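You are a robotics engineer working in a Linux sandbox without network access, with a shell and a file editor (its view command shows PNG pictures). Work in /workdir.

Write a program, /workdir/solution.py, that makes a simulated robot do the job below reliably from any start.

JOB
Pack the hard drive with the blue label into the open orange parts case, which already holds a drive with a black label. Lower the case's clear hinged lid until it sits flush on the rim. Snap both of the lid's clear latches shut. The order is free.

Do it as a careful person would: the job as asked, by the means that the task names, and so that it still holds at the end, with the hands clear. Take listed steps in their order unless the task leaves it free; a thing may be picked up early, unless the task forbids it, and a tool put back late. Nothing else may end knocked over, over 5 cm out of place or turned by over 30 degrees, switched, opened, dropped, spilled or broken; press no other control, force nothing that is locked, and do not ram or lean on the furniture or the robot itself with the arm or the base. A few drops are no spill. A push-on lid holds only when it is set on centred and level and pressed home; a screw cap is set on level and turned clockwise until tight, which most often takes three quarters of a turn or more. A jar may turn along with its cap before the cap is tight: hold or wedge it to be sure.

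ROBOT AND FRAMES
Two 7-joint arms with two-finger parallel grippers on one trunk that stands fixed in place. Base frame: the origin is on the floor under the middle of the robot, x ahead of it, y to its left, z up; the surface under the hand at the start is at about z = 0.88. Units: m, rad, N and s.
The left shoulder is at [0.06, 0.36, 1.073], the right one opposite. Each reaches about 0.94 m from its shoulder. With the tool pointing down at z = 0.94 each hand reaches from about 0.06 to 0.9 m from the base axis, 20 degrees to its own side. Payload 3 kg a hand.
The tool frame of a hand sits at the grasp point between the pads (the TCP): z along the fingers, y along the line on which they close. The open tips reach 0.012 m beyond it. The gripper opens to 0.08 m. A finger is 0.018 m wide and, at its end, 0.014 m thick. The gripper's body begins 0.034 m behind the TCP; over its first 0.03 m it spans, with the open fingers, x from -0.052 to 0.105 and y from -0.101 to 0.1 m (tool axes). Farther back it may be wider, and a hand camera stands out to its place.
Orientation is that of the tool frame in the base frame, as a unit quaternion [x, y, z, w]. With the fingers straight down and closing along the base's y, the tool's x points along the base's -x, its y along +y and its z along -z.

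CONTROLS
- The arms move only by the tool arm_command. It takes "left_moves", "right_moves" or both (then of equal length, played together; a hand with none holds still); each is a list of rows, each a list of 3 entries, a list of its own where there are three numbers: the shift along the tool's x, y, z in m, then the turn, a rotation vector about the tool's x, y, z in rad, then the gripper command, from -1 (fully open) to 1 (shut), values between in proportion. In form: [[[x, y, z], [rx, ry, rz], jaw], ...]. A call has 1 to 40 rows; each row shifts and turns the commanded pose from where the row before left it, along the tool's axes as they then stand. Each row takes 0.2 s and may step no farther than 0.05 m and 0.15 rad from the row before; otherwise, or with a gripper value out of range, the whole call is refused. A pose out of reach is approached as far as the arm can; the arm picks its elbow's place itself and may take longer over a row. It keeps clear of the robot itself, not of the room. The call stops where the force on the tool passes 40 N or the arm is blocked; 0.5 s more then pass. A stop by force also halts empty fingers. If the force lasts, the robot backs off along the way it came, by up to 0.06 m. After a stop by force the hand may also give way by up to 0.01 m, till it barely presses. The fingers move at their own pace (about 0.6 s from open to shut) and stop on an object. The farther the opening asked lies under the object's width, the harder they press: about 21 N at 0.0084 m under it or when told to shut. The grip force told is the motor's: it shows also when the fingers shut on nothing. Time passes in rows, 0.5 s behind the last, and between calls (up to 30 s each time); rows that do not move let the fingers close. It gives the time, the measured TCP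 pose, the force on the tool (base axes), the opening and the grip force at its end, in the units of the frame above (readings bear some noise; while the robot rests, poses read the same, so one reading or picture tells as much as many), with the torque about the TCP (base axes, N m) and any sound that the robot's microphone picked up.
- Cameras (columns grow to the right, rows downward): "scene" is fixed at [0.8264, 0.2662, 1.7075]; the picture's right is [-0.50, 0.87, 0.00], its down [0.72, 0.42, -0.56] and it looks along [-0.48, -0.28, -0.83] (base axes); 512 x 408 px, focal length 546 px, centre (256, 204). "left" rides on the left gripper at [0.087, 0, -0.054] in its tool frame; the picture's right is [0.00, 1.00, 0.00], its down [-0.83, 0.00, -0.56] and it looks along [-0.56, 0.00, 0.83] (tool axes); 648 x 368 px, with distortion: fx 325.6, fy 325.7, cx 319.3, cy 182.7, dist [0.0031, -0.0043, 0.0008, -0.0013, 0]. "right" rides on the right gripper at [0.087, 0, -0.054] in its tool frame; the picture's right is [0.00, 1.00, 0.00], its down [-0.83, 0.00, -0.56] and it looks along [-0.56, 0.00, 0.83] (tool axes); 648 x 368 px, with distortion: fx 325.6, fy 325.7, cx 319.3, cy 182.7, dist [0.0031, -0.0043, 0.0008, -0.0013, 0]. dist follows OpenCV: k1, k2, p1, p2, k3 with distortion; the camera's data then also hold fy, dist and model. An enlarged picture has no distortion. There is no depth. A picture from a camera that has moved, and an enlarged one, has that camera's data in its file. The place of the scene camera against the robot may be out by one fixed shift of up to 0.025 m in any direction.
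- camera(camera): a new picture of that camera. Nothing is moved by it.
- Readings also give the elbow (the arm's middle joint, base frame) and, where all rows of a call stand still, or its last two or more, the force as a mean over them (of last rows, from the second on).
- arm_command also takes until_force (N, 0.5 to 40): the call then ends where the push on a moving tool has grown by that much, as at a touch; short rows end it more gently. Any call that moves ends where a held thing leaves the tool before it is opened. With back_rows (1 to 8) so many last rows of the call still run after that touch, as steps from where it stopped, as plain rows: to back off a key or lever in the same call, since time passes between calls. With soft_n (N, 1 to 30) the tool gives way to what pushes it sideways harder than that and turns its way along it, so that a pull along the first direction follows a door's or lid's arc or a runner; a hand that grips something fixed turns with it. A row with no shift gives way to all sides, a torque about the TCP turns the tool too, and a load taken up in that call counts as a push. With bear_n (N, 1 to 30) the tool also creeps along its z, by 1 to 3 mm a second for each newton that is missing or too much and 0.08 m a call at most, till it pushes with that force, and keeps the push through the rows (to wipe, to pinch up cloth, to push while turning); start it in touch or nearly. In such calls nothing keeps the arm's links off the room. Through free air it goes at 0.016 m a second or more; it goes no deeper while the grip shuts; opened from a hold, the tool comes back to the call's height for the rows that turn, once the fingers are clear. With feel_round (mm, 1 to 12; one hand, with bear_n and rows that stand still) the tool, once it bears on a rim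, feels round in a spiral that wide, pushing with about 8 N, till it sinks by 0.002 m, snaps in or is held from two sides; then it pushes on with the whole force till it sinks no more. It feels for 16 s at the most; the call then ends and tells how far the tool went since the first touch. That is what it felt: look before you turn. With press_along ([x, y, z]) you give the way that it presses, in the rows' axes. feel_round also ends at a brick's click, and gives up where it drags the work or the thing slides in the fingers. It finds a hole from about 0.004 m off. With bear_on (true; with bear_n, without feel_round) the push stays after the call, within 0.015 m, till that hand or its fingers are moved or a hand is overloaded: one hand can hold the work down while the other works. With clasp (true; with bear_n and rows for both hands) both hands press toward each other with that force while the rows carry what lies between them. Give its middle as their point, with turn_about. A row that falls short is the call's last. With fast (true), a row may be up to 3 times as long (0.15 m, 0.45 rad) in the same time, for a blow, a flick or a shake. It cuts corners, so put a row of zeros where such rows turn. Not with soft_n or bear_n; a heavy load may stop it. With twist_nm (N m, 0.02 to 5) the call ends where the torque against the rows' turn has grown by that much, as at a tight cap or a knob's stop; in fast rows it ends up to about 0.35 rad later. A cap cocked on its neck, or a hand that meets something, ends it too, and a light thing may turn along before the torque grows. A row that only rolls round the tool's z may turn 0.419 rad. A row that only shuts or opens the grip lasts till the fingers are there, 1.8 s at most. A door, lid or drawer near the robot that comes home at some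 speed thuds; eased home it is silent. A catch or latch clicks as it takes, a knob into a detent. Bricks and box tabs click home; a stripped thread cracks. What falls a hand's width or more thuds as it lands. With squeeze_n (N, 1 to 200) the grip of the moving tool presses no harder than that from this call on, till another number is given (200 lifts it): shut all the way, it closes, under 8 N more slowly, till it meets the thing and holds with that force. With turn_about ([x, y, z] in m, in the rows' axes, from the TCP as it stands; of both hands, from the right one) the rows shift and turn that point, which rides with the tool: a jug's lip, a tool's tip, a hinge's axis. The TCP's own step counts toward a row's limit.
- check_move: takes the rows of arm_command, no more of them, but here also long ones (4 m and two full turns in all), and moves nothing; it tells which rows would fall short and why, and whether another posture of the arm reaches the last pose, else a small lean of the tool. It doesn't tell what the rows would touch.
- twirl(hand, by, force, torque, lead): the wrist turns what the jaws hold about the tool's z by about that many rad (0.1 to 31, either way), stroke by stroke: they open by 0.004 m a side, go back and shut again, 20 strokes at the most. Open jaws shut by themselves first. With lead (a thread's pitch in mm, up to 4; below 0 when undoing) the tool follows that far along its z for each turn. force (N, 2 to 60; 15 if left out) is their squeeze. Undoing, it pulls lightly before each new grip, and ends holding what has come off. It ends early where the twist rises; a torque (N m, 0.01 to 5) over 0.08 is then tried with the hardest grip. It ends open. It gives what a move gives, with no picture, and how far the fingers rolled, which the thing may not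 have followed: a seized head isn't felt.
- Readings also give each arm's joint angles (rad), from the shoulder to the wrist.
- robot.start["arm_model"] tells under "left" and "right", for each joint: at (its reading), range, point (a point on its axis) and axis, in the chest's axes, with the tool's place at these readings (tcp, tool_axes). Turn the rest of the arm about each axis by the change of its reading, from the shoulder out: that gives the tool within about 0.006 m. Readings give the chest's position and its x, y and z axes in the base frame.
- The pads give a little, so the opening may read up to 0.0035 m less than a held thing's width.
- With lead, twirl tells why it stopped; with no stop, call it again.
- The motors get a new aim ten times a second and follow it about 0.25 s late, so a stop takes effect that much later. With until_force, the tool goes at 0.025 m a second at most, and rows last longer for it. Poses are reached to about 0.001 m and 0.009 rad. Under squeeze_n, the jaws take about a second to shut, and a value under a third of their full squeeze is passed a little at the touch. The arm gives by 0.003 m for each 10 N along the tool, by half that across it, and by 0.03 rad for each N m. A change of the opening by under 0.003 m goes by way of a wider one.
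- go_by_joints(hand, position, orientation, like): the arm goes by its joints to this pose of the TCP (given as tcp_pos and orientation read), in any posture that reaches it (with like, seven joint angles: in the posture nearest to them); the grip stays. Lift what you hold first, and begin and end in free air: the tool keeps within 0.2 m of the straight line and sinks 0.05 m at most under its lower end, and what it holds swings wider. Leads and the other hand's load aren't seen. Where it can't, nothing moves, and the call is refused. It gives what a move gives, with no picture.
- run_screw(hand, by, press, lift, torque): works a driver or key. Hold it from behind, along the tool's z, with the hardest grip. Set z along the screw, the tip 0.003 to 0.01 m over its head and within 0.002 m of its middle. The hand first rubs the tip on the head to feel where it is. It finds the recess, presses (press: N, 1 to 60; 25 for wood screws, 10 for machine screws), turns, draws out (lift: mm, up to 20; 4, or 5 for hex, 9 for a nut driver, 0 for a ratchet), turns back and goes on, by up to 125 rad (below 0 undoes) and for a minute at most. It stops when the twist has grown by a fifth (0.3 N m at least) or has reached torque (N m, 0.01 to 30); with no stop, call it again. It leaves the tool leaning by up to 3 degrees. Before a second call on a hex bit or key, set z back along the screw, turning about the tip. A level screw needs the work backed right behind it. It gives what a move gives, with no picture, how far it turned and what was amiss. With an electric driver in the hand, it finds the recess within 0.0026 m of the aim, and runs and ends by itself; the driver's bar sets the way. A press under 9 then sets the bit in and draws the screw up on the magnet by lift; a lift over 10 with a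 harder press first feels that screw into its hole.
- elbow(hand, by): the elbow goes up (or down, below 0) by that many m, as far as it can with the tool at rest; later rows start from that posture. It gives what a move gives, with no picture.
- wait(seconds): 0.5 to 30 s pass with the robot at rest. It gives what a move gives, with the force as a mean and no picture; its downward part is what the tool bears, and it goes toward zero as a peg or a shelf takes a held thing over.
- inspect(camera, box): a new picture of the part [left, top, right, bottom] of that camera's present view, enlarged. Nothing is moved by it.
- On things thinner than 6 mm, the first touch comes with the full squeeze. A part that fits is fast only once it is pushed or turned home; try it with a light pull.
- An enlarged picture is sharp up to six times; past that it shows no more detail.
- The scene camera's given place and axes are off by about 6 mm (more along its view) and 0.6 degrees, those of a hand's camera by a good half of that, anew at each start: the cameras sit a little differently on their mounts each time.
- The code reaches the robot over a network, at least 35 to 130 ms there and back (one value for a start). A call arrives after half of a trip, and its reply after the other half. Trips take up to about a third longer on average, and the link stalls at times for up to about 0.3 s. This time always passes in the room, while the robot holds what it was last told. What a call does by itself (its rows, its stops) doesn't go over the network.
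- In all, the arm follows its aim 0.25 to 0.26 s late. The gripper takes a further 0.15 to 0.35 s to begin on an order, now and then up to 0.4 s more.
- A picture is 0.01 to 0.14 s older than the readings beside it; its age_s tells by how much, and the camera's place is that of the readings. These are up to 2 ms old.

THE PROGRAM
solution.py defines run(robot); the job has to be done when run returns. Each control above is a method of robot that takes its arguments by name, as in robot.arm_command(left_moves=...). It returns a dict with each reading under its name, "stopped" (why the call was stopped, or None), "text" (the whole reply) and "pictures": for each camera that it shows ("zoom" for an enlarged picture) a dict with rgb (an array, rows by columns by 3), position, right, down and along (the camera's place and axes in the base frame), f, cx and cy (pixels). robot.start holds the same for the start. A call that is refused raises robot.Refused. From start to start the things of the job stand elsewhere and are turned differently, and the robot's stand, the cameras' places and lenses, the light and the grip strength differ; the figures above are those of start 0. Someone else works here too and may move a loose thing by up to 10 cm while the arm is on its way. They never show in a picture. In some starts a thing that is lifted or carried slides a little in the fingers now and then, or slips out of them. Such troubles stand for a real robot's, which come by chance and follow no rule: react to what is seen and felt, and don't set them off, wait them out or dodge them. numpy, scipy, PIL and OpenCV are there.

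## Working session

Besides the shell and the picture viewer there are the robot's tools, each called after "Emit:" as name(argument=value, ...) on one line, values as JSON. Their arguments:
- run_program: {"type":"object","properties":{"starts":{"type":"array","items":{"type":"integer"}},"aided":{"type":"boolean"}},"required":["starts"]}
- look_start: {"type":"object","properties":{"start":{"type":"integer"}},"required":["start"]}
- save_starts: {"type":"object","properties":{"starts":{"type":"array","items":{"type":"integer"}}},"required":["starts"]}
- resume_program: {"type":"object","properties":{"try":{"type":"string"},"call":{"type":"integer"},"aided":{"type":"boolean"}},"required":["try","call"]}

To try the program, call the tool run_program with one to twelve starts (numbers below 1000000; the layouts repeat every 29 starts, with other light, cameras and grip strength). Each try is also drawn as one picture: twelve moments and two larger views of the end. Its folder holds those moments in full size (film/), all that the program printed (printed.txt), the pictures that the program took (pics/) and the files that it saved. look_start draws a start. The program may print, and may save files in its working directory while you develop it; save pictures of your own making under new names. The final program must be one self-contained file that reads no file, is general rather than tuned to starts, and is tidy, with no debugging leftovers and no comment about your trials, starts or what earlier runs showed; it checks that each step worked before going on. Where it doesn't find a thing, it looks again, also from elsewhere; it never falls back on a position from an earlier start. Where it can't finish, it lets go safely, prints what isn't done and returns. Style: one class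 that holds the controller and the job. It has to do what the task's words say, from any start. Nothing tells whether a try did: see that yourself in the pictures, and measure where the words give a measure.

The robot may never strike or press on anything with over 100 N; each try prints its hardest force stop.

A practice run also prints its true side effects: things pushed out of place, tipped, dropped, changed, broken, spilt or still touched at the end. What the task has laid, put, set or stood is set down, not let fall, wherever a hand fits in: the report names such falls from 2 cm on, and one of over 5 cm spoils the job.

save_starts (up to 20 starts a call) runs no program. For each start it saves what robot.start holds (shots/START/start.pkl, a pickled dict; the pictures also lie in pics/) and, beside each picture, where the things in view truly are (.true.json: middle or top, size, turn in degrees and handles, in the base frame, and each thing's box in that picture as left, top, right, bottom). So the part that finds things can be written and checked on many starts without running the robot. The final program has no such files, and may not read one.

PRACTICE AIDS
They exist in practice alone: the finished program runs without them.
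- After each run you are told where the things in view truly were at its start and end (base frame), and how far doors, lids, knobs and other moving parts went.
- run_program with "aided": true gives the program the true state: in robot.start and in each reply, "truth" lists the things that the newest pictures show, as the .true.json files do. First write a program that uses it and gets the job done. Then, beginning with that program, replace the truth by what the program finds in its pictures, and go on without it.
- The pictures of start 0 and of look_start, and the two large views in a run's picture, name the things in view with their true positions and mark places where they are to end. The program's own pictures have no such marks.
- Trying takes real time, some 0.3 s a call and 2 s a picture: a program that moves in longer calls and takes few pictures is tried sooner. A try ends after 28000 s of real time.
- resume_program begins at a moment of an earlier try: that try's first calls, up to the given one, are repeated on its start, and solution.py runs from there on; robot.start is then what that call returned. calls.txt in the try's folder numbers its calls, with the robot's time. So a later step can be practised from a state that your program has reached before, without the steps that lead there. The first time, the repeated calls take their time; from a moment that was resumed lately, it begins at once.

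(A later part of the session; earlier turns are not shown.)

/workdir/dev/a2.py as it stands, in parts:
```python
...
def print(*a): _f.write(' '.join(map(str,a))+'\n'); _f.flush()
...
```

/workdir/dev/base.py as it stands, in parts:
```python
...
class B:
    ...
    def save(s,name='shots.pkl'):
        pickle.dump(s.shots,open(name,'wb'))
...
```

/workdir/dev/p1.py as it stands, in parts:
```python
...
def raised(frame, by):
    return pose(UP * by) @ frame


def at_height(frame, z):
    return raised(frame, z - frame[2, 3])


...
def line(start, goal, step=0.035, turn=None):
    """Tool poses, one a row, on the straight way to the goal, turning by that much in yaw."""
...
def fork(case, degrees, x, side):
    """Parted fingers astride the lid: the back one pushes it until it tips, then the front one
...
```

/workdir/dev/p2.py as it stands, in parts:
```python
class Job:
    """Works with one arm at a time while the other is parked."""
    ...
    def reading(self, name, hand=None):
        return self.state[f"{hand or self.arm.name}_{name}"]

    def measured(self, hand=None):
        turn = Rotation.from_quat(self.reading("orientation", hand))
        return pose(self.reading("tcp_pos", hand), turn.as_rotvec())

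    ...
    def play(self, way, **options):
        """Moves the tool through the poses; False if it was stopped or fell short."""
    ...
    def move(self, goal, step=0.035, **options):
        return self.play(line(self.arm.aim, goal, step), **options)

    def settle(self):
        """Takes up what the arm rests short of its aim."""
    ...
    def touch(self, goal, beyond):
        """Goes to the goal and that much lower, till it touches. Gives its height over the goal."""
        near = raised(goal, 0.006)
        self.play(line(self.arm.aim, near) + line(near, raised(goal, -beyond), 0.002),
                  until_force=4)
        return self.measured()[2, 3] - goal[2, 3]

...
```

```bash
cd /workdir && paste <(sed -n 18,47p runs/032_start1016/calls.txt) <(sed -n 18,47p runs/032_start1015/calls.txt)
```

```text
18 22.0 s check_move	18 24.5 s arm_command
19 22.1 s check_move	19 24.6 s camera
20 28.7 s arm_command	20 27.3 s check_move
21 28.8 s camera	21 27.3 s check_move
22 30.3 s arm_command	22 33.3 s arm_command
23 30.4 s camera	23 33.3 s camera
24 31.4 s arm_command	24 34.7 s arm_command
25 31.5 s camera	25 34.8 s camera
26 32.3 s arm_command	26 35.9 s arm_command
27 35.1 s arm_command	27 35.9 s camera
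28 35.1 s camera	28 36.7 s arm_command
29 36.9 s arm_command	29 39.5 s arm_command
30 37.7 s arm_command	30 39.5 s camera
31 43.5 s arm_command	31 41.3 s arm_command
32 43.6 s camera	32 42.0 s arm_command
33 44.4 s arm_command	33 45.4 s arm_command
34 45.2 s arm_command	34 45.4 s camera
35 48.6 s arm_command	35 46.2 s arm_command
36 49.8 s arm_command	36 49.4 s arm_command
37 51.0 s arm_command	37 50.5 s arm_command
38 52.5 s arm_command	38 51.7 s arm_command
39 52.6 s check_move	39 53.2 s arm_command
40 53.6 s arm_command	40 53.3 s check_move
41 54.4 s arm_command	41 54.4 s arm_command
42 54.5 s check_move	42 55.1 s arm_command
43 56.4 s arm_command	43 55.2 s check_move
44 56.6 s camera	44 56.7 s arm_command
45 56.9 s check_move	45 56.8 s camera
46 61.7 s arm_command	46 57.0 s check_move
47 61.8 s check_move	47 57.0 s check_move
```

Emit:
resume_program(try="032_start1016", call=27)

```text
start 1016: the program ran to its end; ended at 35 s after 0 calls; force stops 1, the hardest at 40 N; side effects: none; picture: runs/037_start1016/film.png
truly, at the start (base frame, m): hard drive middle [0.486, -0.337, 0.885], turned -179.0 degrees; orange parts case top [0.499, 0.173, 0.883], turned -55.0 degrees; parts case lid middle [0.55, 0.208, 0.988], turned to 92.0 degrees (shut 0.0, open 92.0); left case latch middle [0.516, 0.258, 1.064], turned to 80.0 degrees (shut 0.0, open 80.0); right case latch middle [0.586, 0.158, 1.064], turned to 80.0 degrees (shut 0.0, open 80.0); precision screwdriver middle [0.53, 0.471, 0.891], turned -93.0 degrees; plastic offcut middle [0.627, 0.551, 0.922], turned -145.0 degrees; precision screwdriver middle [0.531, 0.497, 0.891], turned -93.0 degrees; screwdriver tray middle [0.532, 0.509, 0.9], turned -93.0 degrees; precision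 screwdriver middle [0.533, 0.523, 0.891], turned -93.0 degrees; board fragment middle [0.667, 0.507, 0.896], turned 131.0 degrees; erase button middle [0.811, 0.026, 0.977], slid to -0.0 (shut 0.0, open 0.003); flex offcut middle [0.689, -0.02, 0.888], turned 44.0 degrees; tuner can middle [0.685, 0.534, 0.888], turned -86.0 degrees; choke coil middle [0.699, 0.502, 0.886], turned -180.0 degrees; hard drive middle [0.478, 0.203, 0.889], turned -55.0 degrees
truly, at the end (base frame, m): hard drive middle [0.486, -0.337, 0.885], turned -179.0 degrees; orange parts case top [0.499, 0.173, 0.883], turned -55.0 degrees; parts case lid middle [0.55, 0.208, 0.988], turned to 92.0 degrees (shut 0.0, open 92.0); left case latch middle [0.516, 0.258, 1.064], turned to 80.0 degrees (shut 0.0, open 80.0); right case latch middle [0.586, 0.158, 1.064], turned to 80.0 degrees (shut 0.0, open 80.0); lithium cell middle [0.685, -0.23, 0.889], turned -90.0 degrees; router board middle [0.71, -0.36, 0.887], turned -90.0 degrees; lithium cell middle [0.719, -0.23, 0.889], turned -90.0 degrees; lithium cell middle [0.753, -0.23, 0.889], turned -90.0 degrees; antenna lead middle [0.443, 0.614, 0.87]; antenna lead middle [0.463, 0.608, 0.868]; test button middle [0.801, -0.166, 0.909], slid to -0.0 (shut 0.0, open 0.003); laptop lid middle [0.431, 0.793, 0.912], turned to -0.0 degrees (shut 0.0, open 120.0); flex offcut middle [0.689, -0.02, 0.888], turned 44.0 degrees; screwdriver tray middle [0.532, 0.509, 0.9], turned -93.0 degrees; laptop middle [0.434, 0.793, 0.894], turned -86.0 degrees
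truly, parts that move: parts case lid turns from 0 (shut) to 92 (open) degrees: 92 at the start, 92 to 92 on the way, 92 at the end; left case latch turns from 0 (shut) to 80 (open) degrees: 80 at the start, 80 to 80 on the way, 80 at the end; right case latch turns from 0 (shut) to 80 (open) degrees: 80 at the start, 80 to 80 on the way, 80 at the end; erase button slides from 0 (shut) to 3 (open) mm: -0 at the start, -0 to -0 on the way, -0 at the end; laptop lid turns from 0 (shut) to 120 (open) degrees: -0 at the start, -0 to -0 on the way, -0 at the end; disk eraser switch turns from -22 (shut) to 22 (open) degrees: -22 at the start, -22 to -22 on the way, -22 at the end; preheater dial turns from 0 (shut) to 120 (open) degrees: 0 at the start, 0 to 0 on the way, 0 at the end; test button slides from 0 (shut) to 3 (open) mm: -0 at the start, -0 to -0 on the way, -0 at the end
time: 35.1
left_tcp_pos: [0.2393, 0.5594, 1.1201]
left_orientation: [0.0, 1.0, 0.0, 0.0]
left_force: [-1.5, -0.5, 0.3]
left_wrist_torque: [-0.01, -0.06, 0.01]
left_opening: 0.0799
left_grip_force: 0.1
left_joint angles: [-0.346, -1.038, -0.368, 2.717, -0.318, 1.44, -0.496]
left_elbow: [-0.1686, 0.3111, 1.2976]
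right joints allow a turn about the tool's z of: [2.094, -3.665]
stops so far: 1, the hardest at 40 N
stopped in row 6 (right hand): the force on the tool passed its limit at 40 N (the readings are from after the stop); the commanded pose is now the measured one
```

```bash
cd /workdir && cat > solution.py <<'EOF'
import numpy as np
from PIL import Image
def show(r):
    print("\n".join(l[:200] for l in r["text"].split("\n") if not l.startswith(("chest", "left"))))
def run(robot):
    show(robot.start)
    show(robot.wait(seconds=1))
    ims = [robot.camera(camera=c)["pictures"][c]["rgb"] for c in ("right", "scene")]
    out = Image.new("RGB", (1160, 408))
    out.paste(Image.fromarray(ims[0]), (0, 0)); out.paste(Image.fromarray(ims[1]), (648, 0))
    out.save("both.png")
EOF
```

```text
(no output)
```

Emit:
resume_program(try="032_start1016", call=27)

```text
start 1016: the program ran to its end; ended at 37 s after 3 calls; force stops 1, the hardest at 40 N; side effects: none; picture: runs/038_start1016/film.png
truly, at the start (base frame, m): hard drive middle [0.486, -0.337, 0.885], turned -179.0 degrees; orange parts case top [0.499, 0.173, 0.883], turned -55.0 degrees; parts case lid middle [0.55, 0.208, 0.988], turned to 92.0 degrees (shut 0.0, open 92.0); left case latch middle [0.516, 0.258, 1.064], turned to 80.0 degrees (shut 0.0, open 80.0); right case latch middle [0.586, 0.158, 1.064], turned to 80.0 degrees (shut 0.0, open 80.0); precision screwdriver middle [0.53, 0.471, 0.891], turned -93.0 degrees; plastic offcut middle [0.627, 0.551, 0.922], turned -145.0 degrees; precision screwdriver middle [0.531, 0.497, 0.891], turned -93.0 degrees; screwdriver tray middle [0.532, 0.509, 0.9], turned -93.0 degrees; precision screwdriver middle [0.533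, 0.523, 0.891], turned -93.0 degrees; board fragment middle [0.667, 0.507, 0.896], turned 131.0 degrees; erase button middle [0.811, 0.026, 0.977], slid to -0.0 (shut 0.0, open 0.003); flex offcut middle [0.689, -0.02, 0.888], turned 44.0 degrees; tuner can middle [0.685, 0.534, 0.888], turned -86.0 degrees; choke coil middle [0.699, 0.502, 0.886], turned -180.0 degrees; hard drive middle [0.478, 0.203, 0.889], turned -55.0 degrees
truly, at the end (base frame, m): hard drive middle [0.486, -0.337, 0.885], turned -179.0 degrees; orange parts case top [0.499, 0.173, 0.883], turned -55.0 degrees; parts case lid middle [0.55, 0.208, 0.988], turned to 92.0 degrees (shut 0.0, open 92.0); left case latch middle [0.516, 0.258, 1.064], turned to 80.0 degrees (shut 0.0, open 80.0); right case latch middle [0.586, 0.158, 1.064], turned to 80.0 degrees (shut 0.0, open 80.0); lithium cell middle [0.685, -0.23, 0.889], turned -90.0 degrees; router board middle [0.71, -0.36, 0.887], turned -90.0 degrees; lithium cell middle [0.719, -0.23, 0.889], turned -90.0 degrees; lithium cell middle [0.753, -0.23, 0.889], turned -90.0 degrees; antenna lead middle [0.443, 0.614, 0.87]; antenna lead middle [0.463, 0.608, 0.868]; test button middle [0.801, -0.166, 0.909], slid to -0.0 (shut 0.0, open 0.003); laptop lid middle [0.431, 0.793, 0.912], turned to -0.0 degrees (shut 0.0, open 120.0); flex offcut middle [0.689, -0.02, 0.888], turned 44.0 degrees; screwdriver tray middle [0.532, 0.509, 0.9], turned -93.0 degrees; laptop middle [0.434, 0.793, 0.894], turned -86.0 degrees
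truly, parts that move: parts case lid turns from 0 (shut) to 92 (open) degrees: 92 at the start, 92 to 92 on the way, 92 at the end; left case latch turns from 0 (shut) to 80 (open) degrees: 80 at the start, 80 to 80 on the way, 80 at the end; right case latch turns from 0 (shut) to 80 (open) degrees: 80 at the start, 80 to 80 on the way, 80 at the end; erase button slides from 0 (shut) to 3 (open) mm: -0 at the start, -0 to -0 on the way, -0 at the end; test button slides from 0 (shut) to 3 (open) mm: -0 at the start, -0 to -0 on the way, -0 at the end; laptop lid turns from 0 (shut) to 120 (open) degrees: -0 at the start, -0 to -0 on the way, -0 at the end
time: 35.1
right_tcp_pos: [0.4869, -0.3373, 0.8938]
right_orientation: [-0.008, 0.994, 0.001, 0.105]
right_force: [0.1, -0.2, 0.2]
right_wrist_torque: [-0.02, 0.02, 0.07]
right_opening: 0.0801
right_grip_force: 0.0
right_joint angles: [-0.159, -0.059, 0.218, 2.772, 0.016, 0.216, 0.03]
right_elbow: [0.1253, -0.3536, 1.3918]
right joints allow a turn about the tool's z of: [2.094, -3.665]
stops so far: 1, the hardest at 40 N
stopped in row 6 (right hand): the force on the tool passed its limit at 40 N (the readings are from after the stop); the commanded pose is now the measured one
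time: 36.6
right_tcp_pos: [0.4869, -0.3373, 0.8938]
right_orientation: [-0.008, 0.994, 0.001, 0.105]
right_force: [0.5, -0.6, 2.5]
right_mean force: [-0.5, -0.05, 2.21]
right_wrist_torque: [0.06, 0.0, 0.01]
right_opening: 0.0801
right_grip_force: 0.1
right_joint angles: [-0.159, -0.059, 0.218, 2.773, 0.016, 0.215, 0.031]
right_elbow: [0.1253, -0.3536, 1.3918]
stops so far: 1, the hardest at 40 N
```

View /workdir/runs/038_start1016/both.png

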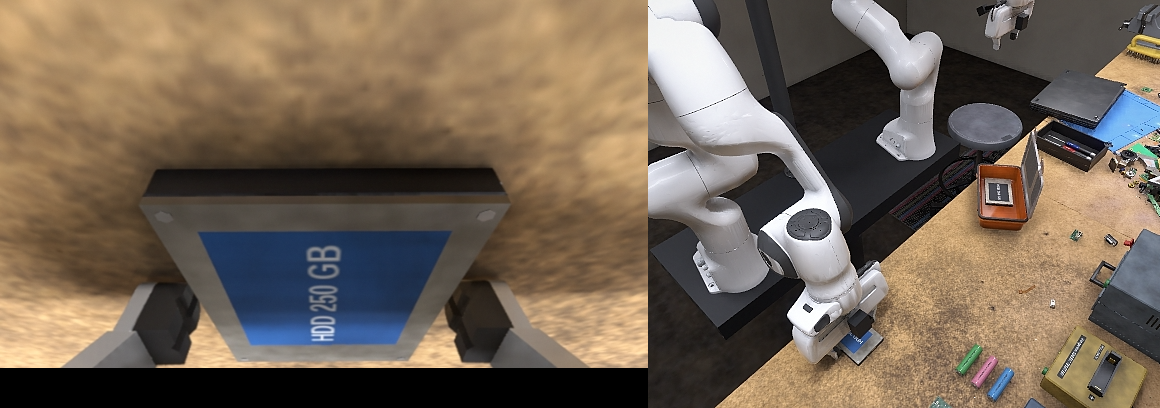

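```bash
cd /workdir && cp dev/solution_clean.py solution.py && grep -h "< touch" runs/030_*/log.txt runs/02*/log.txt 2>/dev/null | awk '{print $3}' | sort -n | awk '{a[NR]=$1} END {print NR, a[1], a[int(NR*0.1)], a[int(NR/2)], a[int(NR*0.9)], a[NR]}'
```

```text
205 -0.0095 -0.0008 0.0002 0.0125 0.0363
```

```bash
cd /workdir && sed -n 76,92p runs/033_start1016/calls.txt && cat > solution.py <<'EOF'
def run(robot):
    print("\n".join(l[:200] for l in robot.start["text"].split("\n") if not l.startswith(("chest", "right"))))
EOF
grep -c thud runs/0[23]*/log.txt | grep -v ":0" | head -30; grep -h thud runs/0[23]*/log.txt | grep -i "as much as was asked" | cut -c1-80
```

```text
76 96.4 s camera
77 96.5 s check_move
78 99.5 s arm_command
79 99.6 s camera
80 101.1 s arm_command
81 101.2 s check_move
82 106.0 s arm_command
83 106.8 s arm_command
84 109.4 s arm_command
85 113.4 s arm_command
86 117.4 s arm_command
87 119.4 s arm_command
88 124.8 s arm_command
89 126.9 s arm_command
90 128.6 s arm_command
91 128.7 s check_move
92 130.3 s arm_command
runs/022_start30/log.txt:1
runs/022_start35/log.txt:1
runs/022_start36/log.txt:1
runs/022_start41/log.txt:1
runs/023_start36/log.txt:1
runs/024_start31/log.txt:1
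runs/024_start50/log.txt:1
runs/030_start70/log.txt:1
runs/030_start77/log.txt:1
runs/030_start83/log.txt:1
runs/033_start1016/log.txt:1
  X arm_command 133.0 stopped in row 24 (left hand): the force on the tool chang
  X arm_command 179.4 stopped in row 23 (left hand): the force on the tool chang
  X arm_command 105.9 stopped in row 24 (left hand): the force on the tool chang
  X arm_command 109.2 stopped in row 24 (right hand): the force on the tool chan
  X arm_command 124.8 stopped in row 24 (left hand): the force on the tool chang
```

Emit:
resume_program(try="033_start1016", call=88)

```text
start 1016: the program ran to its end; ended at 125 s after 0 calls; force stops 0; side effects: orange case lid is still touched; picture: runs/039_start1016/film.png
truly, at the start (base frame, m): hard drive middle [0.486, -0.337, 0.885], turned -179.0 degrees; orange parts case top [0.499, 0.173, 0.883], turned -55.0 degrees; parts case lid middle [0.55, 0.208, 0.988], turned to 92.0 degrees (shut 0.0, open 92.0); left case latch middle [0.516, 0.258, 1.064], turned to 80.0 degrees (shut 0.0, open 80.0); right case latch middle [0.586, 0.158, 1.064], turned to 80.0 degrees (shut 0.0, open 80.0); precision screwdriver middle [0.53, 0.471, 0.891], turned -93.0 degrees; plastic offcut middle [0.627, 0.551, 0.922], turned -145.0 degrees; precision screwdriver middle [0.531, 0.497, 0.891], turned -93.0 degrees; screwdriver tray middle [0.532, 0.509, 0.9], turned -93.0 degrees; precision screwdriver middle [0.533, 0.523, 0.891], turned -93.0 degrees; board fragment middle [0.667, 0.507, 0.896], turned 131.0 degrees; erase button middle [0.811, 0.026, 0.977], slid to -0.0 (shut 0.0, open 0.003); flex offcut middle [0.689, -0.02, 0.888], turned 44.0 degrees; tuner can middle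 [0.685, 0.534, 0.888], turned -86.0 degrees; choke coil middle [0.699, 0.502, 0.886], turned -180.0 degrees; hard drive middle [0.478, 0.203, 0.889], turned -55.0 degrees
truly, at the end (base frame, m): orange parts case top [0.5, 0.173, 0.883], turned -54.0 degrees; parts case lid middle [0.5, 0.173, 0.932], turned to -0.0 degrees (shut 0.0, open 92.0); left case latch middle [0.403, 0.178, 0.93], turned to 79.9 degrees (shut 0.0, open 80.0); right case latch middle [0.474, 0.079, 0.93], turned to 79.9 degrees (shut 0.0, open 80.0); parts case middle [0.498, 0.172, 0.903], turned -54.0 degrees; hard drive middle [0.479, 0.203, 0.889], turned -54.0 degrees; flex offcut middle [0.689, -0.02, 0.888], turned 44.0 degrees; board fragment middle [0.7, 0.2, 0.884], turned -90.0 degrees; steel bracket middle [0.745, -0.011, 0.884], turned 111.0 degrees; monitor socket middle [0.77, 0.235, 0.886], turned -23.0 degrees; disk eraser switch middle [0.807, 0.156, 0.974], turned to -22.0 degrees (shut -22.0, open 22.0); erase button middle [0.811, 0.026, 0.977], slid to -0.0 (shut 0.0, open 0.003); lithium cell middle [0.685, -0.23, 0.889], turned -90.0 degrees; disk eraser drawer middle [0.861, 0.09, 0.909], slid to 0.0 (shut 0.0, open 0.125); precision screwdriver middle [0.53, 0.471, 0.891], turned -93.0 degrees; lithium cell middle [0.719, -0.23, 0.889], turned -90.0 degrees
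truly, parts that move: parts case lid turns from 0 (shut) to 92 (open) degrees: 92 at the start, -0 to 92 on the way, -0 at the end; left case latch turns from 0 (shut) to 80 (open) degrees: 80 at the start, 79.9 to 80 on the way, 79.9 at the end; right case latch turns from 0 (shut) to 80 (open) degrees: 80 at the start, 79.9 to 80 on the way, 79.9 at the end; erase button slides from 0 (shut) to 3 (open) mm: -0 at the start, -0 to -0 on the way, -0 at the end; laptop lid turns from 0 (shut) to 120 (open) degrees: -0 at the start, -0 to -0 on the way, -0 at the end; disk eraser switch turns from -22 (shut) to 22 (open) degrees: -22 at the start, -22 to -22 on the way, -22 at the end; preheater dial turns from 0 (shut) to 120 (open) degrees: 0 at the start, 0 to 0 on the way, 0 at the end; test button slides from 0 (shut) to 3 (open) mm: -0 at the start, -0 to -0 on the way, -0 at the end
time: 124.8
left_tcp_pos: [0.4778, 0.0842, 0.933]
left_orientation: [0.44, 0.846, 0.268, 0.14]
left_force: [-0.6, -1.0, 0.9]
left_wrist_torque: [0.03, -0.01, 0.03]
left_opening: 0.0398
left_grip_force: 0.2
left_joint angles: [0.408, 0.072, 0.302, 2.419, -0.991, 0.759, 0.529]
left_elbow: [0.1429, 0.2955, 1.3826]
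left joints allow a turn about the tool's z of: [4.189, -1.396]
heard: thud
stopped in row 24 (left hand): the force on the tool changed by as much as was asked; the commanded pose now lies on the row's line, as far along as the tool got
```

```bash
cd /workdir && cat dev/p1.py dev/p2.py > solution.py && cat >> solution.py <<'EOF'

def run(robot):
    job = Job(robot); job.state = robot.start; job.arm.jaw = 0.0
    case = np.eye(4)
    job.arm.aim = fork(case, 3, 0.061, 0)
    def lid():
        r = robot.camera(camera="scene")
        t = r["truth"]; t = t if isinstance(t, list) else t.get("things", t)
        return [{k: v for k, v in x.items() if k not in ("box", "size", "name")} for x in t if "case lid" in str(x.get("name"))]
    print(3, job.reading("tcp_pos"), job.reading("force"), lid())
    angles = np.arange(2.75, -3.1, -0.25)
    for i in range(0, 21, 3):
        job.play([fork(case, a, 0.061, 0) for a in angles[i:i + 3]], until_force=4)
        print(angles[i + 2], job.reading("tcp_pos"), job.reading("force"), job.state.get("heard"), bool(job.state["stopped"]), lid())
EOF
```

```text
(no output)
```

Emit:
resume_program(try="033_start1016", call=87, aided=true)

```text
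start 1016: the program ran to its end; ended at 129 s after 15 calls; force stops 0; side effects: orange case lid is still touched; picture: runs/040_start1016/film.png
truly, at the start (base frame, m): hard drive middle [0.486, -0.337, 0.885], turned -179.0 degrees; orange parts case top [0.499, 0.173, 0.883], turned -55.0 degrees; parts case lid middle [0.55, 0.208, 0.988], turned to 92.0 degrees (shut 0.0, open 92.0); left case latch middle [0.516, 0.258, 1.064], turned to 80.0 degrees (shut 0.0, open 80.0); right case latch middle [0.586, 0.158, 1.064], turned to 80.0 degrees (shut 0.0, open 80.0); precision screwdriver middle [0.53, 0.471, 0.891], turned -93.0 degrees; plastic offcut middle [0.627, 0.551, 0.922], turned -145.0 degrees; precision screwdriver middle [0.531, 0.497, 0.891], turned -93.0 degrees; screwdriver tray middle [0.532, 0.509, 0.9], turned -93.0 degrees; precision screwdriver middle [0.533, 0.523, 0.891], turned -93.0 degrees; board fragment middle [0.667, 0.507, 0.896], turned 131.0 degrees; erase button middle [0.811, 0.026, 0.977], slid to -0.0 (shut 0.0, open 0.003); flex offcut middle [0.689, -0.02, 0.888], turned 44.0 degrees; tuner can middle [0.685, 0.534, 0.888], turned -86.0 degrees; choke coil middle [0.699, 0.502, 0.886], turned -180.0 degrees; hard drive middle [0.478, 0.203, 0.889], turned -55.0 degrees
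truly, at the end (base frame, m): orange parts case top [0.5, 0.174, 0.883], turned -54.0 degrees; parts case lid middle [0.5, 0.173, 0.932], turned to -0.0 degrees (shut 0.0, open 92.0); left case latch middle [0.403, 0.178, 0.93], turned to 79.9 degrees (shut 0.0, open 80.0); right case latch middle [0.474, 0.079, 0.93], turned to 80.0 degrees (shut 0.0, open 80.0); parts case middle [0.498, 0.172, 0.903], turned -54.0 degrees; hard drive middle [0.479, 0.203, 0.889], turned -54.0 degrees; flex offcut middle [0.689, -0.02, 0.888], turned 44.0 degrees; board fragment middle [0.7, 0.2, 0.884], turned -90.0 degrees; steel bracket middle [0.745, -0.011, 0.884], turned 111.0 degrees; monitor socket middle [0.77, 0.235, 0.886], turned -23.0 degrees; disk eraser switch middle [0.807, 0.156, 0.974], turned to -22.0 degrees (shut -22.0, open 22.0); erase button middle [0.811, 0.026, 0.977], slid to -0.0 (shut 0.0, open 0.003); lithium cell middle [0.685, -0.23, 0.889], turned -90.0 degrees; disk eraser drawer middle [0.861, 0.09, 0.909], slid to 0.0 (shut 0.0, open 0.125); precision screwdriver middle [0.53, 0.471, 0.891], turned -93.0 degrees; lithium cell middle [0.719, -0.23, 0.889], turned -90.0 degrees
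truly, parts that move: parts case lid turns from 0 (shut) to 92 (open) degrees: 92 at the start, -0 to 92 on the way, -0 at the end; left case latch turns from 0 (shut) to 80 (open) degrees: 80 at the start, 79.9 to 80 on the way, 79.9 at the end; right case latch turns from 0 (shut) to 80 (open) degrees: 80 at the start, 80 to 80 on the way, 80 at the end; erase button slides from 0 (shut) to 3 (open) mm: -0 at the start, -0 to -0 on the way, -0 at the end; laptop lid turns from 0 (shut) to 120 (open) degrees: -0 at the start, -0 to -0 on the way, -0 at the end; disk eraser switch turns from -22 (shut) to 22 (open) degrees: -22 at the start, -22 to -22 on the way, -22 at the end; preheater dial turns from 0 (shut) to 120 (open) degrees: 0 at the start, 0 to 0 on the way, 0 at the end; test button slides from 0 (shut) to 3 (open) mm: -0 at the start, -0 to -0 on the way, -0 at the end
3 [0.478, 0.0842, 0.9453] [-0.8, -1.2, 0.1] [{'centre': [0.5, 0.174, 0.935], 'handles': [[0.453, 0.14, 0.939]], 'moves': 'turns', 'axis': [-0.58, 0.81, 0.0], 'pivot': [0.547, 0.207, 0.93], 'now': 3.3, 'shut_open': [0.0, 92.0]}]
2.25 [0.4779, 0.084, 0.943] [-0.3, 1.0, 0.1] None False [{'centre': [0.5, 0.174, 0.934], 'handles': [[0.453, 0.14, 0.937]], 'moves': 'turns', 'axis': [-0.58, 0.81, 0.0], 'pivot': [0.547, 0.207, 0.93], 'now': 2.4, 'shut_open': [0.0, 92.0]}]
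1.5 [0.478, 0.0839, 0.9408] [-1.7, -0.6, -0.8] None False [{'centre': [0.5, 0.174, 0.933], 'handles': [[0.452, 0.14, 0.935]], 'moves': 'turns', 'axis': [-0.58, 0.81, 0.0], 'pivot': [0.547, 0.207, 0.93], 'now': 1.5, 'shut_open': [0.0, 92.0]}]
0.75 [0.4779, 0.0839, 0.9396] [0.3, 0.1, -1.1] None False [{'centre': [0.5, 0.174, 0.932], 'handles': [[0.452, 0.14, 0.934]], 'moves': 'turns', 'axis': [-0.58, 0.81, 0.0], 'pivot': [0.547, 0.207, 0.93], 'now': 0.9, 'shut_open': [0.0, 92.0]}]
0.0 [0.4778, 0.0839, 0.9381] [-0.8, -0.2, -0.6] thud False [{'centre': [0.5, 0.174, 0.932], 'handles': [[0.452, 0.14, 0.933]], 'moves': 'turns', 'axis': [-0.58, 0.81, 0.0], 'pivot': [0.547, 0.207, 0.93], 'now': 0.3, 'shut_open': [0.0, 92.0]}]
-0.75 [0.478, 0.0839, 0.936] [-0.6, 0.2, 0.7] None False [{'centre': [0.5, 0.173, 0.932], 'handles': [[0.452, 0.14, 0.932]], 'moves': 'turns', 'axis': [-0.58, 0.81, 0.0], 'pivot': [0.547, 0.207, 0.93], 'now': -0.0, 'shut_open': [0.0, 92.0]}]
-1.5 [0.4787, 0.0845, 0.9348] [-0.1, 0.0, -0.2] None False [{'centre': [0.5, 0.173, 0.932], 'handles': [[0.452, 0.14, 0.932]], 'moves': 'turns', 'axis': [-0.58, 0.81, 0.0], 'pivot': [0.547, 0.207, 0.93], 'now': -0.0, 'shut_open': [0.0, 92.0]}]
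-2.25 [0.4785, 0.0846, 0.9331] [0.0, -0.1, 1.0] None False [{'centre': [0.5, 0.173, 0.932], 'handles': [[0.452, 0.14, 0.932]], 'moves': 'turns', 'axis': [-0.58, 0.81, 0.0], 'pivot': [0.547, 0.207, 0.93], 'now': -0.0, 'shut_open': [0.0, 92.0]}]
```

```bash
cd /workdir && cat dev/p1.py dev/p2.py > solution.py && cat >> solution.py <<'EOF'

def run(robot):
    job = Job(robot); job.state = robot.start; job.arm.jaw = 0.0
    case = np.eye(4); rng = np.random.default_rng(0)
    job.arm.aim = fork(case, 3, 0.061, 0)
    res = {}
    for rep in range(12):
        for pitch in (0.1, 0.25, 0.5, 1.0):
            top = 2.5 + rng.uniform(0, 1)
            job.play([fork(case, a, 0.061, 0) for a in np.linspace(-1, 5, 6)] + [fork(case, top, 0.061, 0)])
            job.play([fork(case, a, 0.061, 0) for a in np.arange(top, -1, -pitch)[-40:]])
            res.setdefault(pitch, []).append(int("thud" in (job.state.get("heard") or "")))
    for k, v in res.items(): print(k, v)
EOF
```

```text
(no output)
```

Emit:
resume_program(try="033_start1016", call=87)

```text
start 1016: the program ran to its end; ended at 410 s after 96 calls; force stops 0; side effects: none; picture: runs/041_start1016/film.png
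truly, at the start (base frame, m): hard drive middle [0.486, -0.337, 0.885], turned -179.0 degrees; orange parts case top [0.499, 0.173, 0.883], turned -55.0 degrees; parts case lid middle [0.55, 0.208, 0.988], turned to 92.0 degrees (shut 0.0, open 92.0); left case latch middle [0.516, 0.258, 1.064], turned to 80.0 degrees (shut 0.0, open 80.0); right case latch middle [0.586, 0.158, 1.064], turned to 80.0 degrees (shut 0.0, open 80.0); precision screwdriver middle [0.53, 0.471, 0.891], turned -93.0 degrees; plastic offcut middle [0.627, 0.551, 0.922], turned -145.0 degrees; precision screwdriver middle [0.531, 0.497, 0.891], turned -93.0 degrees; screwdriver tray middle [0.532, 0.509, 0.9], turned -93.0 degrees; precision screwdriver middle [0.533, 0.523, 0.891], turned -93.0 degrees; board fragment middle [0.667, 0.507, 0.896], turned 131.0 degrees; erase button middle [0.811, 0.026, 0.977], slid to -0.0 (shut 0.0, open 0.003); flex offcut middle [0.689, -0.02, 0.888], turned 44.0 degrees; tuner can middle [0.685, 0.534, 0.888], turned -86.0 degrees; choke coil middle [0.699, 0.502, 0.886], turned -180.0 degrees; hard drive middle [0.478, 0.203, 0.889], turned -55.0 degrees
truly, at the end (base frame, m): hard drive middle [0.494, 0.195, 0.898], turned 39.0 degrees; parts case lid middle [0.507, 0.178, 0.932], turned to -0.0 degrees (shut 0.0, open 92.0); right case latch middle [0.488, 0.083, 0.926], turned to 62.8 degrees (shut 0.0, open 80.0); parts case middle [0.505, 0.177, 0.903], turned -51.0 degrees; flex offcut middle [0.689, -0.02, 0.888], turned 44.0 degrees; board fragment middle [0.7, 0.2, 0.884], turned -90.0 degrees; steel bracket middle [0.745, -0.011, 0.884], turned 111.0 degrees; monitor socket middle [0.77, 0.235, 0.886], turned -23.0 degrees;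 disk eraser switch middle [0.807, 0.156, 0.974], turned to -22.0 degrees (shut -22.0, open 22.0); erase button middle [0.811, 0.026, 0.977], slid to -0.0 (shut 0.0, open 0.003); disk eraser drawer middle [0.861, 0.09, 0.909], slid to 0.0 (shut 0.0, open 0.125); lithium cell middle [0.685, -0.23, 0.889], turned -90.0 degrees; lithium cell middle [0.719, -0.23, 0.889], turned -90.0 degrees; test button middle [0.801, -0.166, 0.909], slid to -0.0 (shut 0.0, open 0.003); precision screwdriver middle [0.531, 0.497, 0.891], turned -93.0 degrees; lithium cell middle [0.753, -0.23, 0.889], turned -90.0 degrees
truly, parts that move: parts case lid turns from 0 (shut) to 92 (open) degrees: 92 at the start, -0 to 92 on the way, -0 at the end; left case latch turns from 0 (shut) to 80 (open) degrees: 80 at the start, 80 to 80 on the way, 80 at the end; right case latch turns from 0 (shut) to 80 (open) degrees: 80 at the start, 62.8 to 80 on the way, 62.8 at the end; erase button slides from 0 (shut) to 3 (open) mm: -0 at the start, -0 to -0 on the way, -0 at the end; disk eraser switch turns from -22 (shut) to 22 (open) degrees: -22 at the start, -22 to -22 on the way, -22 at the end; disk eraser drawer slides from 0 (shut) to 125 (open) mm: 0 at the start, 0 to 0 on the way, 0 at the end; test button slides from 0 (shut) to 3 (open) mm: -0 at the start, -0 to -0 on the way, -0 at the end
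0.1 [1, 0, 0, 0, 0, 0, 0, 0, 0, 0, 0, 0]
0.25 [1, 1, 0, 0, 0, 0, 0, 0, 0, 0, 0, 0]
0.5 [0, 0, 0, 0, 0, 0, 0, 0, 0, 0, 0, 0]
1.0 [0, 0, 0, 0, 0, 0, 0, 0, 0, 0, 0, 0]
```

```bash
cd /workdir && cat dev/p1.py dev/p2.py > solution.py && cat >> solution.py <<'EOF'

def run(robot):
    job = Job(robot); job.arm = job.arms["right"] if False else None
EOF
cat dev/p1.py dev/p2.py > solution.py && cat >> solution.py <<'EOF'

def run(robot):
    job = Job(robot); job.arm = job.arms["right"]; rng = np.random.default_rng(0)
    top = job.arm.aim; goal = at_height(top, 0.8938)
    res = {}
    for rep in range(25):
        for step in (0.002, 0.001):
            g = raised(goal, rng.uniform(-0.0006, 0.0006)); near = raised(g, 0.006)
            job.play(line(job.arm.aim, near) + line(near, raised(g, -0.002), step), until_force=4)
            s = job.state["stopped"] or ""
            res.setdefault(step, []).append("L" if "passed" in s else "t" if s else "-")
            res.setdefault((step, "z"), []).append(job.measured()[2, 3])
            job.move(top)
    for k, v in res.items(): print(k, "".join(v) if isinstance(v[0], str) else (min(v), max(v)))
    print([l for l in job.state["text"].split("\n") if "stops" in l])
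EOF
```

```text
(no output)
```

Emit:
resume_program(try="032_start1016", call=26)

```text
start 1016: the program ran to its end; ended at 228 s after 100 calls; force stops 7, the hardest at 40 N; side effects: none; picture: runs/042_start1016/film.png
truly, at the start (base frame, m): hard drive middle [0.486, -0.337, 0.885], turned -179.0 degrees; orange parts case top [0.499, 0.173, 0.883], turned -55.0 degrees; parts case lid middle [0.55, 0.208, 0.988], turned to 92.0 degrees (shut 0.0, open 92.0); left case latch middle [0.516, 0.258, 1.064], turned to 80.0 degrees (shut 0.0, open 80.0); right case latch middle [0.586, 0.158, 1.064], turned to 80.0 degrees (shut 0.0, open 80.0); precision screwdriver middle [0.53, 0.471, 0.891], turned -93.0 degrees; plastic offcut middle [0.627, 0.551, 0.922], turned -145.0 degrees; precision screwdriver middle [0.531, 0.497, 0.891], turned -93.0 degrees; screwdriver tray middle [0.532, 0.509, 0.9], turned -93.0 degrees; precision screwdriver middle [0.533, 0.523, 0.891], turned -93.0 degrees; board fragment middle [0.667, 0.507, 0.896], turned 131.0 degrees; erase button middle [0.811, 0.026, 0.977], slid to -0.0 (shut 0.0, open 0.003); flex offcut middle [0.689, -0.02, 0.888], turned 44.0 degrees; tuner can middle [0.685, 0.534, 0.888], turned -86.0 degrees; choke coil middle [0.699, 0.502, 0.886], turned -180.0 degrees; hard drive middle [0.478, 0.203, 0.889], turned -55.0 degrees
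truly, at the end (base frame, m): hard drive middle [0.486, -0.337, 0.885], turned -179.0 degrees; orange parts case top [0.499, 0.173, 0.883], turned -55.0 degrees; parts case lid middle [0.55, 0.208, 0.988], turned to 92.0 degrees (shut 0.0, open 92.0); left case latch middle [0.516, 0.258, 1.064], turned to 80.0 degrees (shut 0.0, open 80.0); right case latch middle [0.586, 0.158, 1.064], turned to 80.0 degrees (shut 0.0, open 80.0); lithium cell middle [0.685, -0.23, 0.889], turned -90.0 degrees; router board middle [0.71, -0.36, 0.887], turned -90.0 degrees; choke coil middle [0.7, -0.435, 0.883], turned 86.0 degrees; lithium cell middle [0.719, -0.23, 0.889], turned -90.0 degrees; lithium cell middle [0.753, -0.23, 0.889], turned -90.0 degrees; usb socket middle [0.685, -0.59, 0.884], turned -140.0 degrees; antenna lead middle [0.443, 0.614, 0.87]; antenna lead middle [0.463, 0.608, 0.868]; test button middle [0.801, -0.166, 0.909], slid to -0.0 (shut 0.0, open 0.003); laptop lid middle [0.431, 0.793, 0.912], turned to -0.0 degrees (shut 0.0, open 120.0); screwdriver tray middle [0.532, 0.509, 0.9], turned -93.0 degrees
truly, parts that move: parts case lid turns from 0 (shut) to 92 (open) degrees: 92 at the start, 92 to 92 on the way, 92 at the end; left case latch turns from 0 (shut) to 80 (open) degrees: 80 at the start, 80 to 80 on the way, 80 at the end; right case latch turns from 0 (shut) to 80 (open) degrees: 80 at the start, 80 to 80 on the way, 80 at the end; erase button slides from 0 (shut) to 3 (open) mm: -0 at the start, -0 to -0 on the way, -0 at the end; laptop lid turns from 0 (shut) to 120 (open) degrees: -0 at the start, -0 to -0 on the way, -0 at the end; disk eraser switch turns from -22 (shut) to 22 (open) degrees: -22 at the start, -22 to -22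 on the way, -22 at the end; preheater dial turns from 0 (shut) to 120 (open) degrees: 0 at the start, 0 to 0 on the way, 0 at the end; test button slides from 0 (shut) to 3 (open) mm: -0 at the start, -0 to -0 on the way, -0 at the end
0.002 ttLttttttLttttLtttttLtttt
(0.002, 'z') (np.float64(0.8938), np.float64(0.8944))
0.001 tttttttttLtLttttttttttttL
(0.001, 'z') (np.float64(0.8937), np.float64(0.8942))
['stops so far: 7, the hardest at 40 N']
```

```bash
cd /workdir && grep -h -A1 "> touch .* 0.0020 " runs/02*/log.txt runs/03*/log.txt | grep "< touch" | awk '{print $3}' | sort -n | awk '{a[NR]=$1} END {print NR, a[1], a[int(NR*0.1)], a[int(NR/2)], a[int(NR*0.8)], a[int(NR*0.9)], a[NR]}'
cat dev/p1.py dev/p2.py > solution.py && cat >> solution.py <<'EOF'

def run(robot):
    job = Job(robot); job.arm = job.arms["right"]; rng = np.random.default_rng(0)
    top = job.arm.aim; goal = at_height(top, 0.8937)
    res = {}
    for rep in range(25):
        for beyond in (0.001, 0.0, -0.0005):
            g = raised(goal, rng.uniform(-0.0005, 0.0005))
            job.touch(g, beyond)
            s = job.state["stopped"] or ""
            res.setdefault(beyond, []).append("L" if "passed" in s else "t" if s else "-")
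            res.setdefault((beyond, "z"), []).append(job.measured()[2, 3])
            job.move(top); job.settle()
    for k, v in res.items(): print(k, "".join(v) if isinstance(v[0], str) else np.percentile(v, (0, 50, 100)))
EOF
```

```text
84 -0.0033 -0.0004 0.0003 0.0007 0.0008 0.0017
```

Emit:
resume_program(try="032_start1016", call=26)

```text
start 1016: the program ran to its end; ended at 306 s after 184 calls; force stops 5, the hardest at 40 N; side effects: none; picture: runs/043_start1016/film.png
truly, at the start (base frame, m): hard drive middle [0.486, -0.337, 0.885], turned -179.0 degrees; orange parts case top [0.499, 0.173, 0.883], turned -55.0 degrees; parts case lid middle [0.55, 0.208, 0.988], turned to 92.0 degrees (shut 0.0, open 92.0); left case latch middle [0.516, 0.258, 1.064], turned to 80.0 degrees (shut 0.0, open 80.0); right case latch middle [0.586, 0.158, 1.064], turned to 80.0 degrees (shut 0.0, open 80.0); precision screwdriver middle [0.53, 0.471, 0.891], turned -93.0 degrees; plastic offcut middle [0.627, 0.551, 0.922], turned -145.0 degrees; precision screwdriver middle [0.531, 0.497, 0.891], turned -93.0 degrees; screwdriver tray middle [0.532, 0.509, 0.9], turned -93.0 degrees; precision screwdriver middle [0.533, 0.523, 0.891], turned -93.0 degrees; board fragment middle [0.667, 0.507, 0.896], turned 131.0 degrees; erase button middle [0.811, 0.026, 0.977], slid to -0.0 (shut 0.0, open 0.003); flex offcut middle [0.689, -0.02, 0.888], turned 44.0 degrees; tuner can middle [0.685, 0.534, 0.888], turned -86.0 degrees; choke coil middle [0.699, 0.502, 0.886], turned -180.0 degrees; hard drive middle [0.478, 0.203, 0.889], turned -55.0 degrees
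truly, at the end (base frame, m): hard drive middle [0.486, -0.337, 0.885], turned -179.0 degrees; orange parts case top [0.499, 0.173, 0.883], turned -55.0 degrees; parts case lid middle [0.55, 0.208, 0.988], turned to 92.0 degrees (shut 0.0, open 92.0); left case latch middle [0.516, 0.258, 1.064], turned to 80.0 degrees (shut 0.0, open 80.0); right case latch middle [0.586, 0.158, 1.064], turned to 80.0 degrees (shut 0.0, open 80.0); lithium cell middle [0.685, -0.23, 0.889], turned -90.0 degrees; router board middle [0.71, -0.36, 0.887], turned -90.0 degrees; choke coil middle [0.7, -0.435, 0.883], turned 86.0 degrees; lithium cell middle [0.719, -0.23, 0.889], turned -90.0 degrees; lithium cell middle [0.753, -0.23, 0.889], turned -90.0 degrees; usb socket middle [0.685, -0.59, 0.884], turned -140.0 degrees; antenna lead middle [0.443, 0.614, 0.87]; antenna lead middle [0.463, 0.608, 0.868]; test button middle [0.801, -0.166, 0.909], slid to -0.0 (shut 0.0, open 0.003); laptop lid middle [0.431, 0.793, 0.912], turned to -0.0 degrees (shut 0.0, open 120.0); screwdriver tray middle [0.532, 0.509, 0.9], turned -93.0 degrees
truly, parts that move: parts case lid turns from 0 (shut) to 92 (open) degrees: 92 at the start, 92 to 92 on the way, 92 at the end; left case latch turns from 0 (shut) to 80 (open) degrees: 80 at the start, 80 to 80 on the way, 80 at the end; right case latch turns from 0 (shut) to 80 (open) degrees: 80 at the start, 80 to 80 on the way, 80 at the end; erase button slides from 0 (shut) to 3 (open) mm: -0 at the start, -0 to -0 on the way, -0 at the end; test button slides from 0 (shut) to 3 (open) mm: -0 at the start, -0 to -0 on the way, -0 at the end; laptop lid turns from 0 (shut) to 120 (open) degrees: -0 at the start, -0 to -0 on the way, -0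 at the end
0.001 ttLttttt----tttLt-t-t-t--
(0.001, 'z') [0.8938 0.8939 0.8942]
0.0 ----L-L-t-----L---t-t----
(0.0, 'z') [0.8936 0.8941 0.8947]
-0.0005 --------------t----t-----
(-0.0005, 'z') [0.8938 0.8945 0.8952]
```

```bash
cd /workdir && cp dev/solution_clean.py solution.py && cmp solution.py runs/032_start1015/solution.py && echo identical && ls runs/032_start1015 runs/032_start1024
```

```text
identical
runs/032_start1015:
calls.txt
film.png
printed.txt
solution.py

runs/032_start1024:
calls.txt
film.png
printed.txt
solution.py
```

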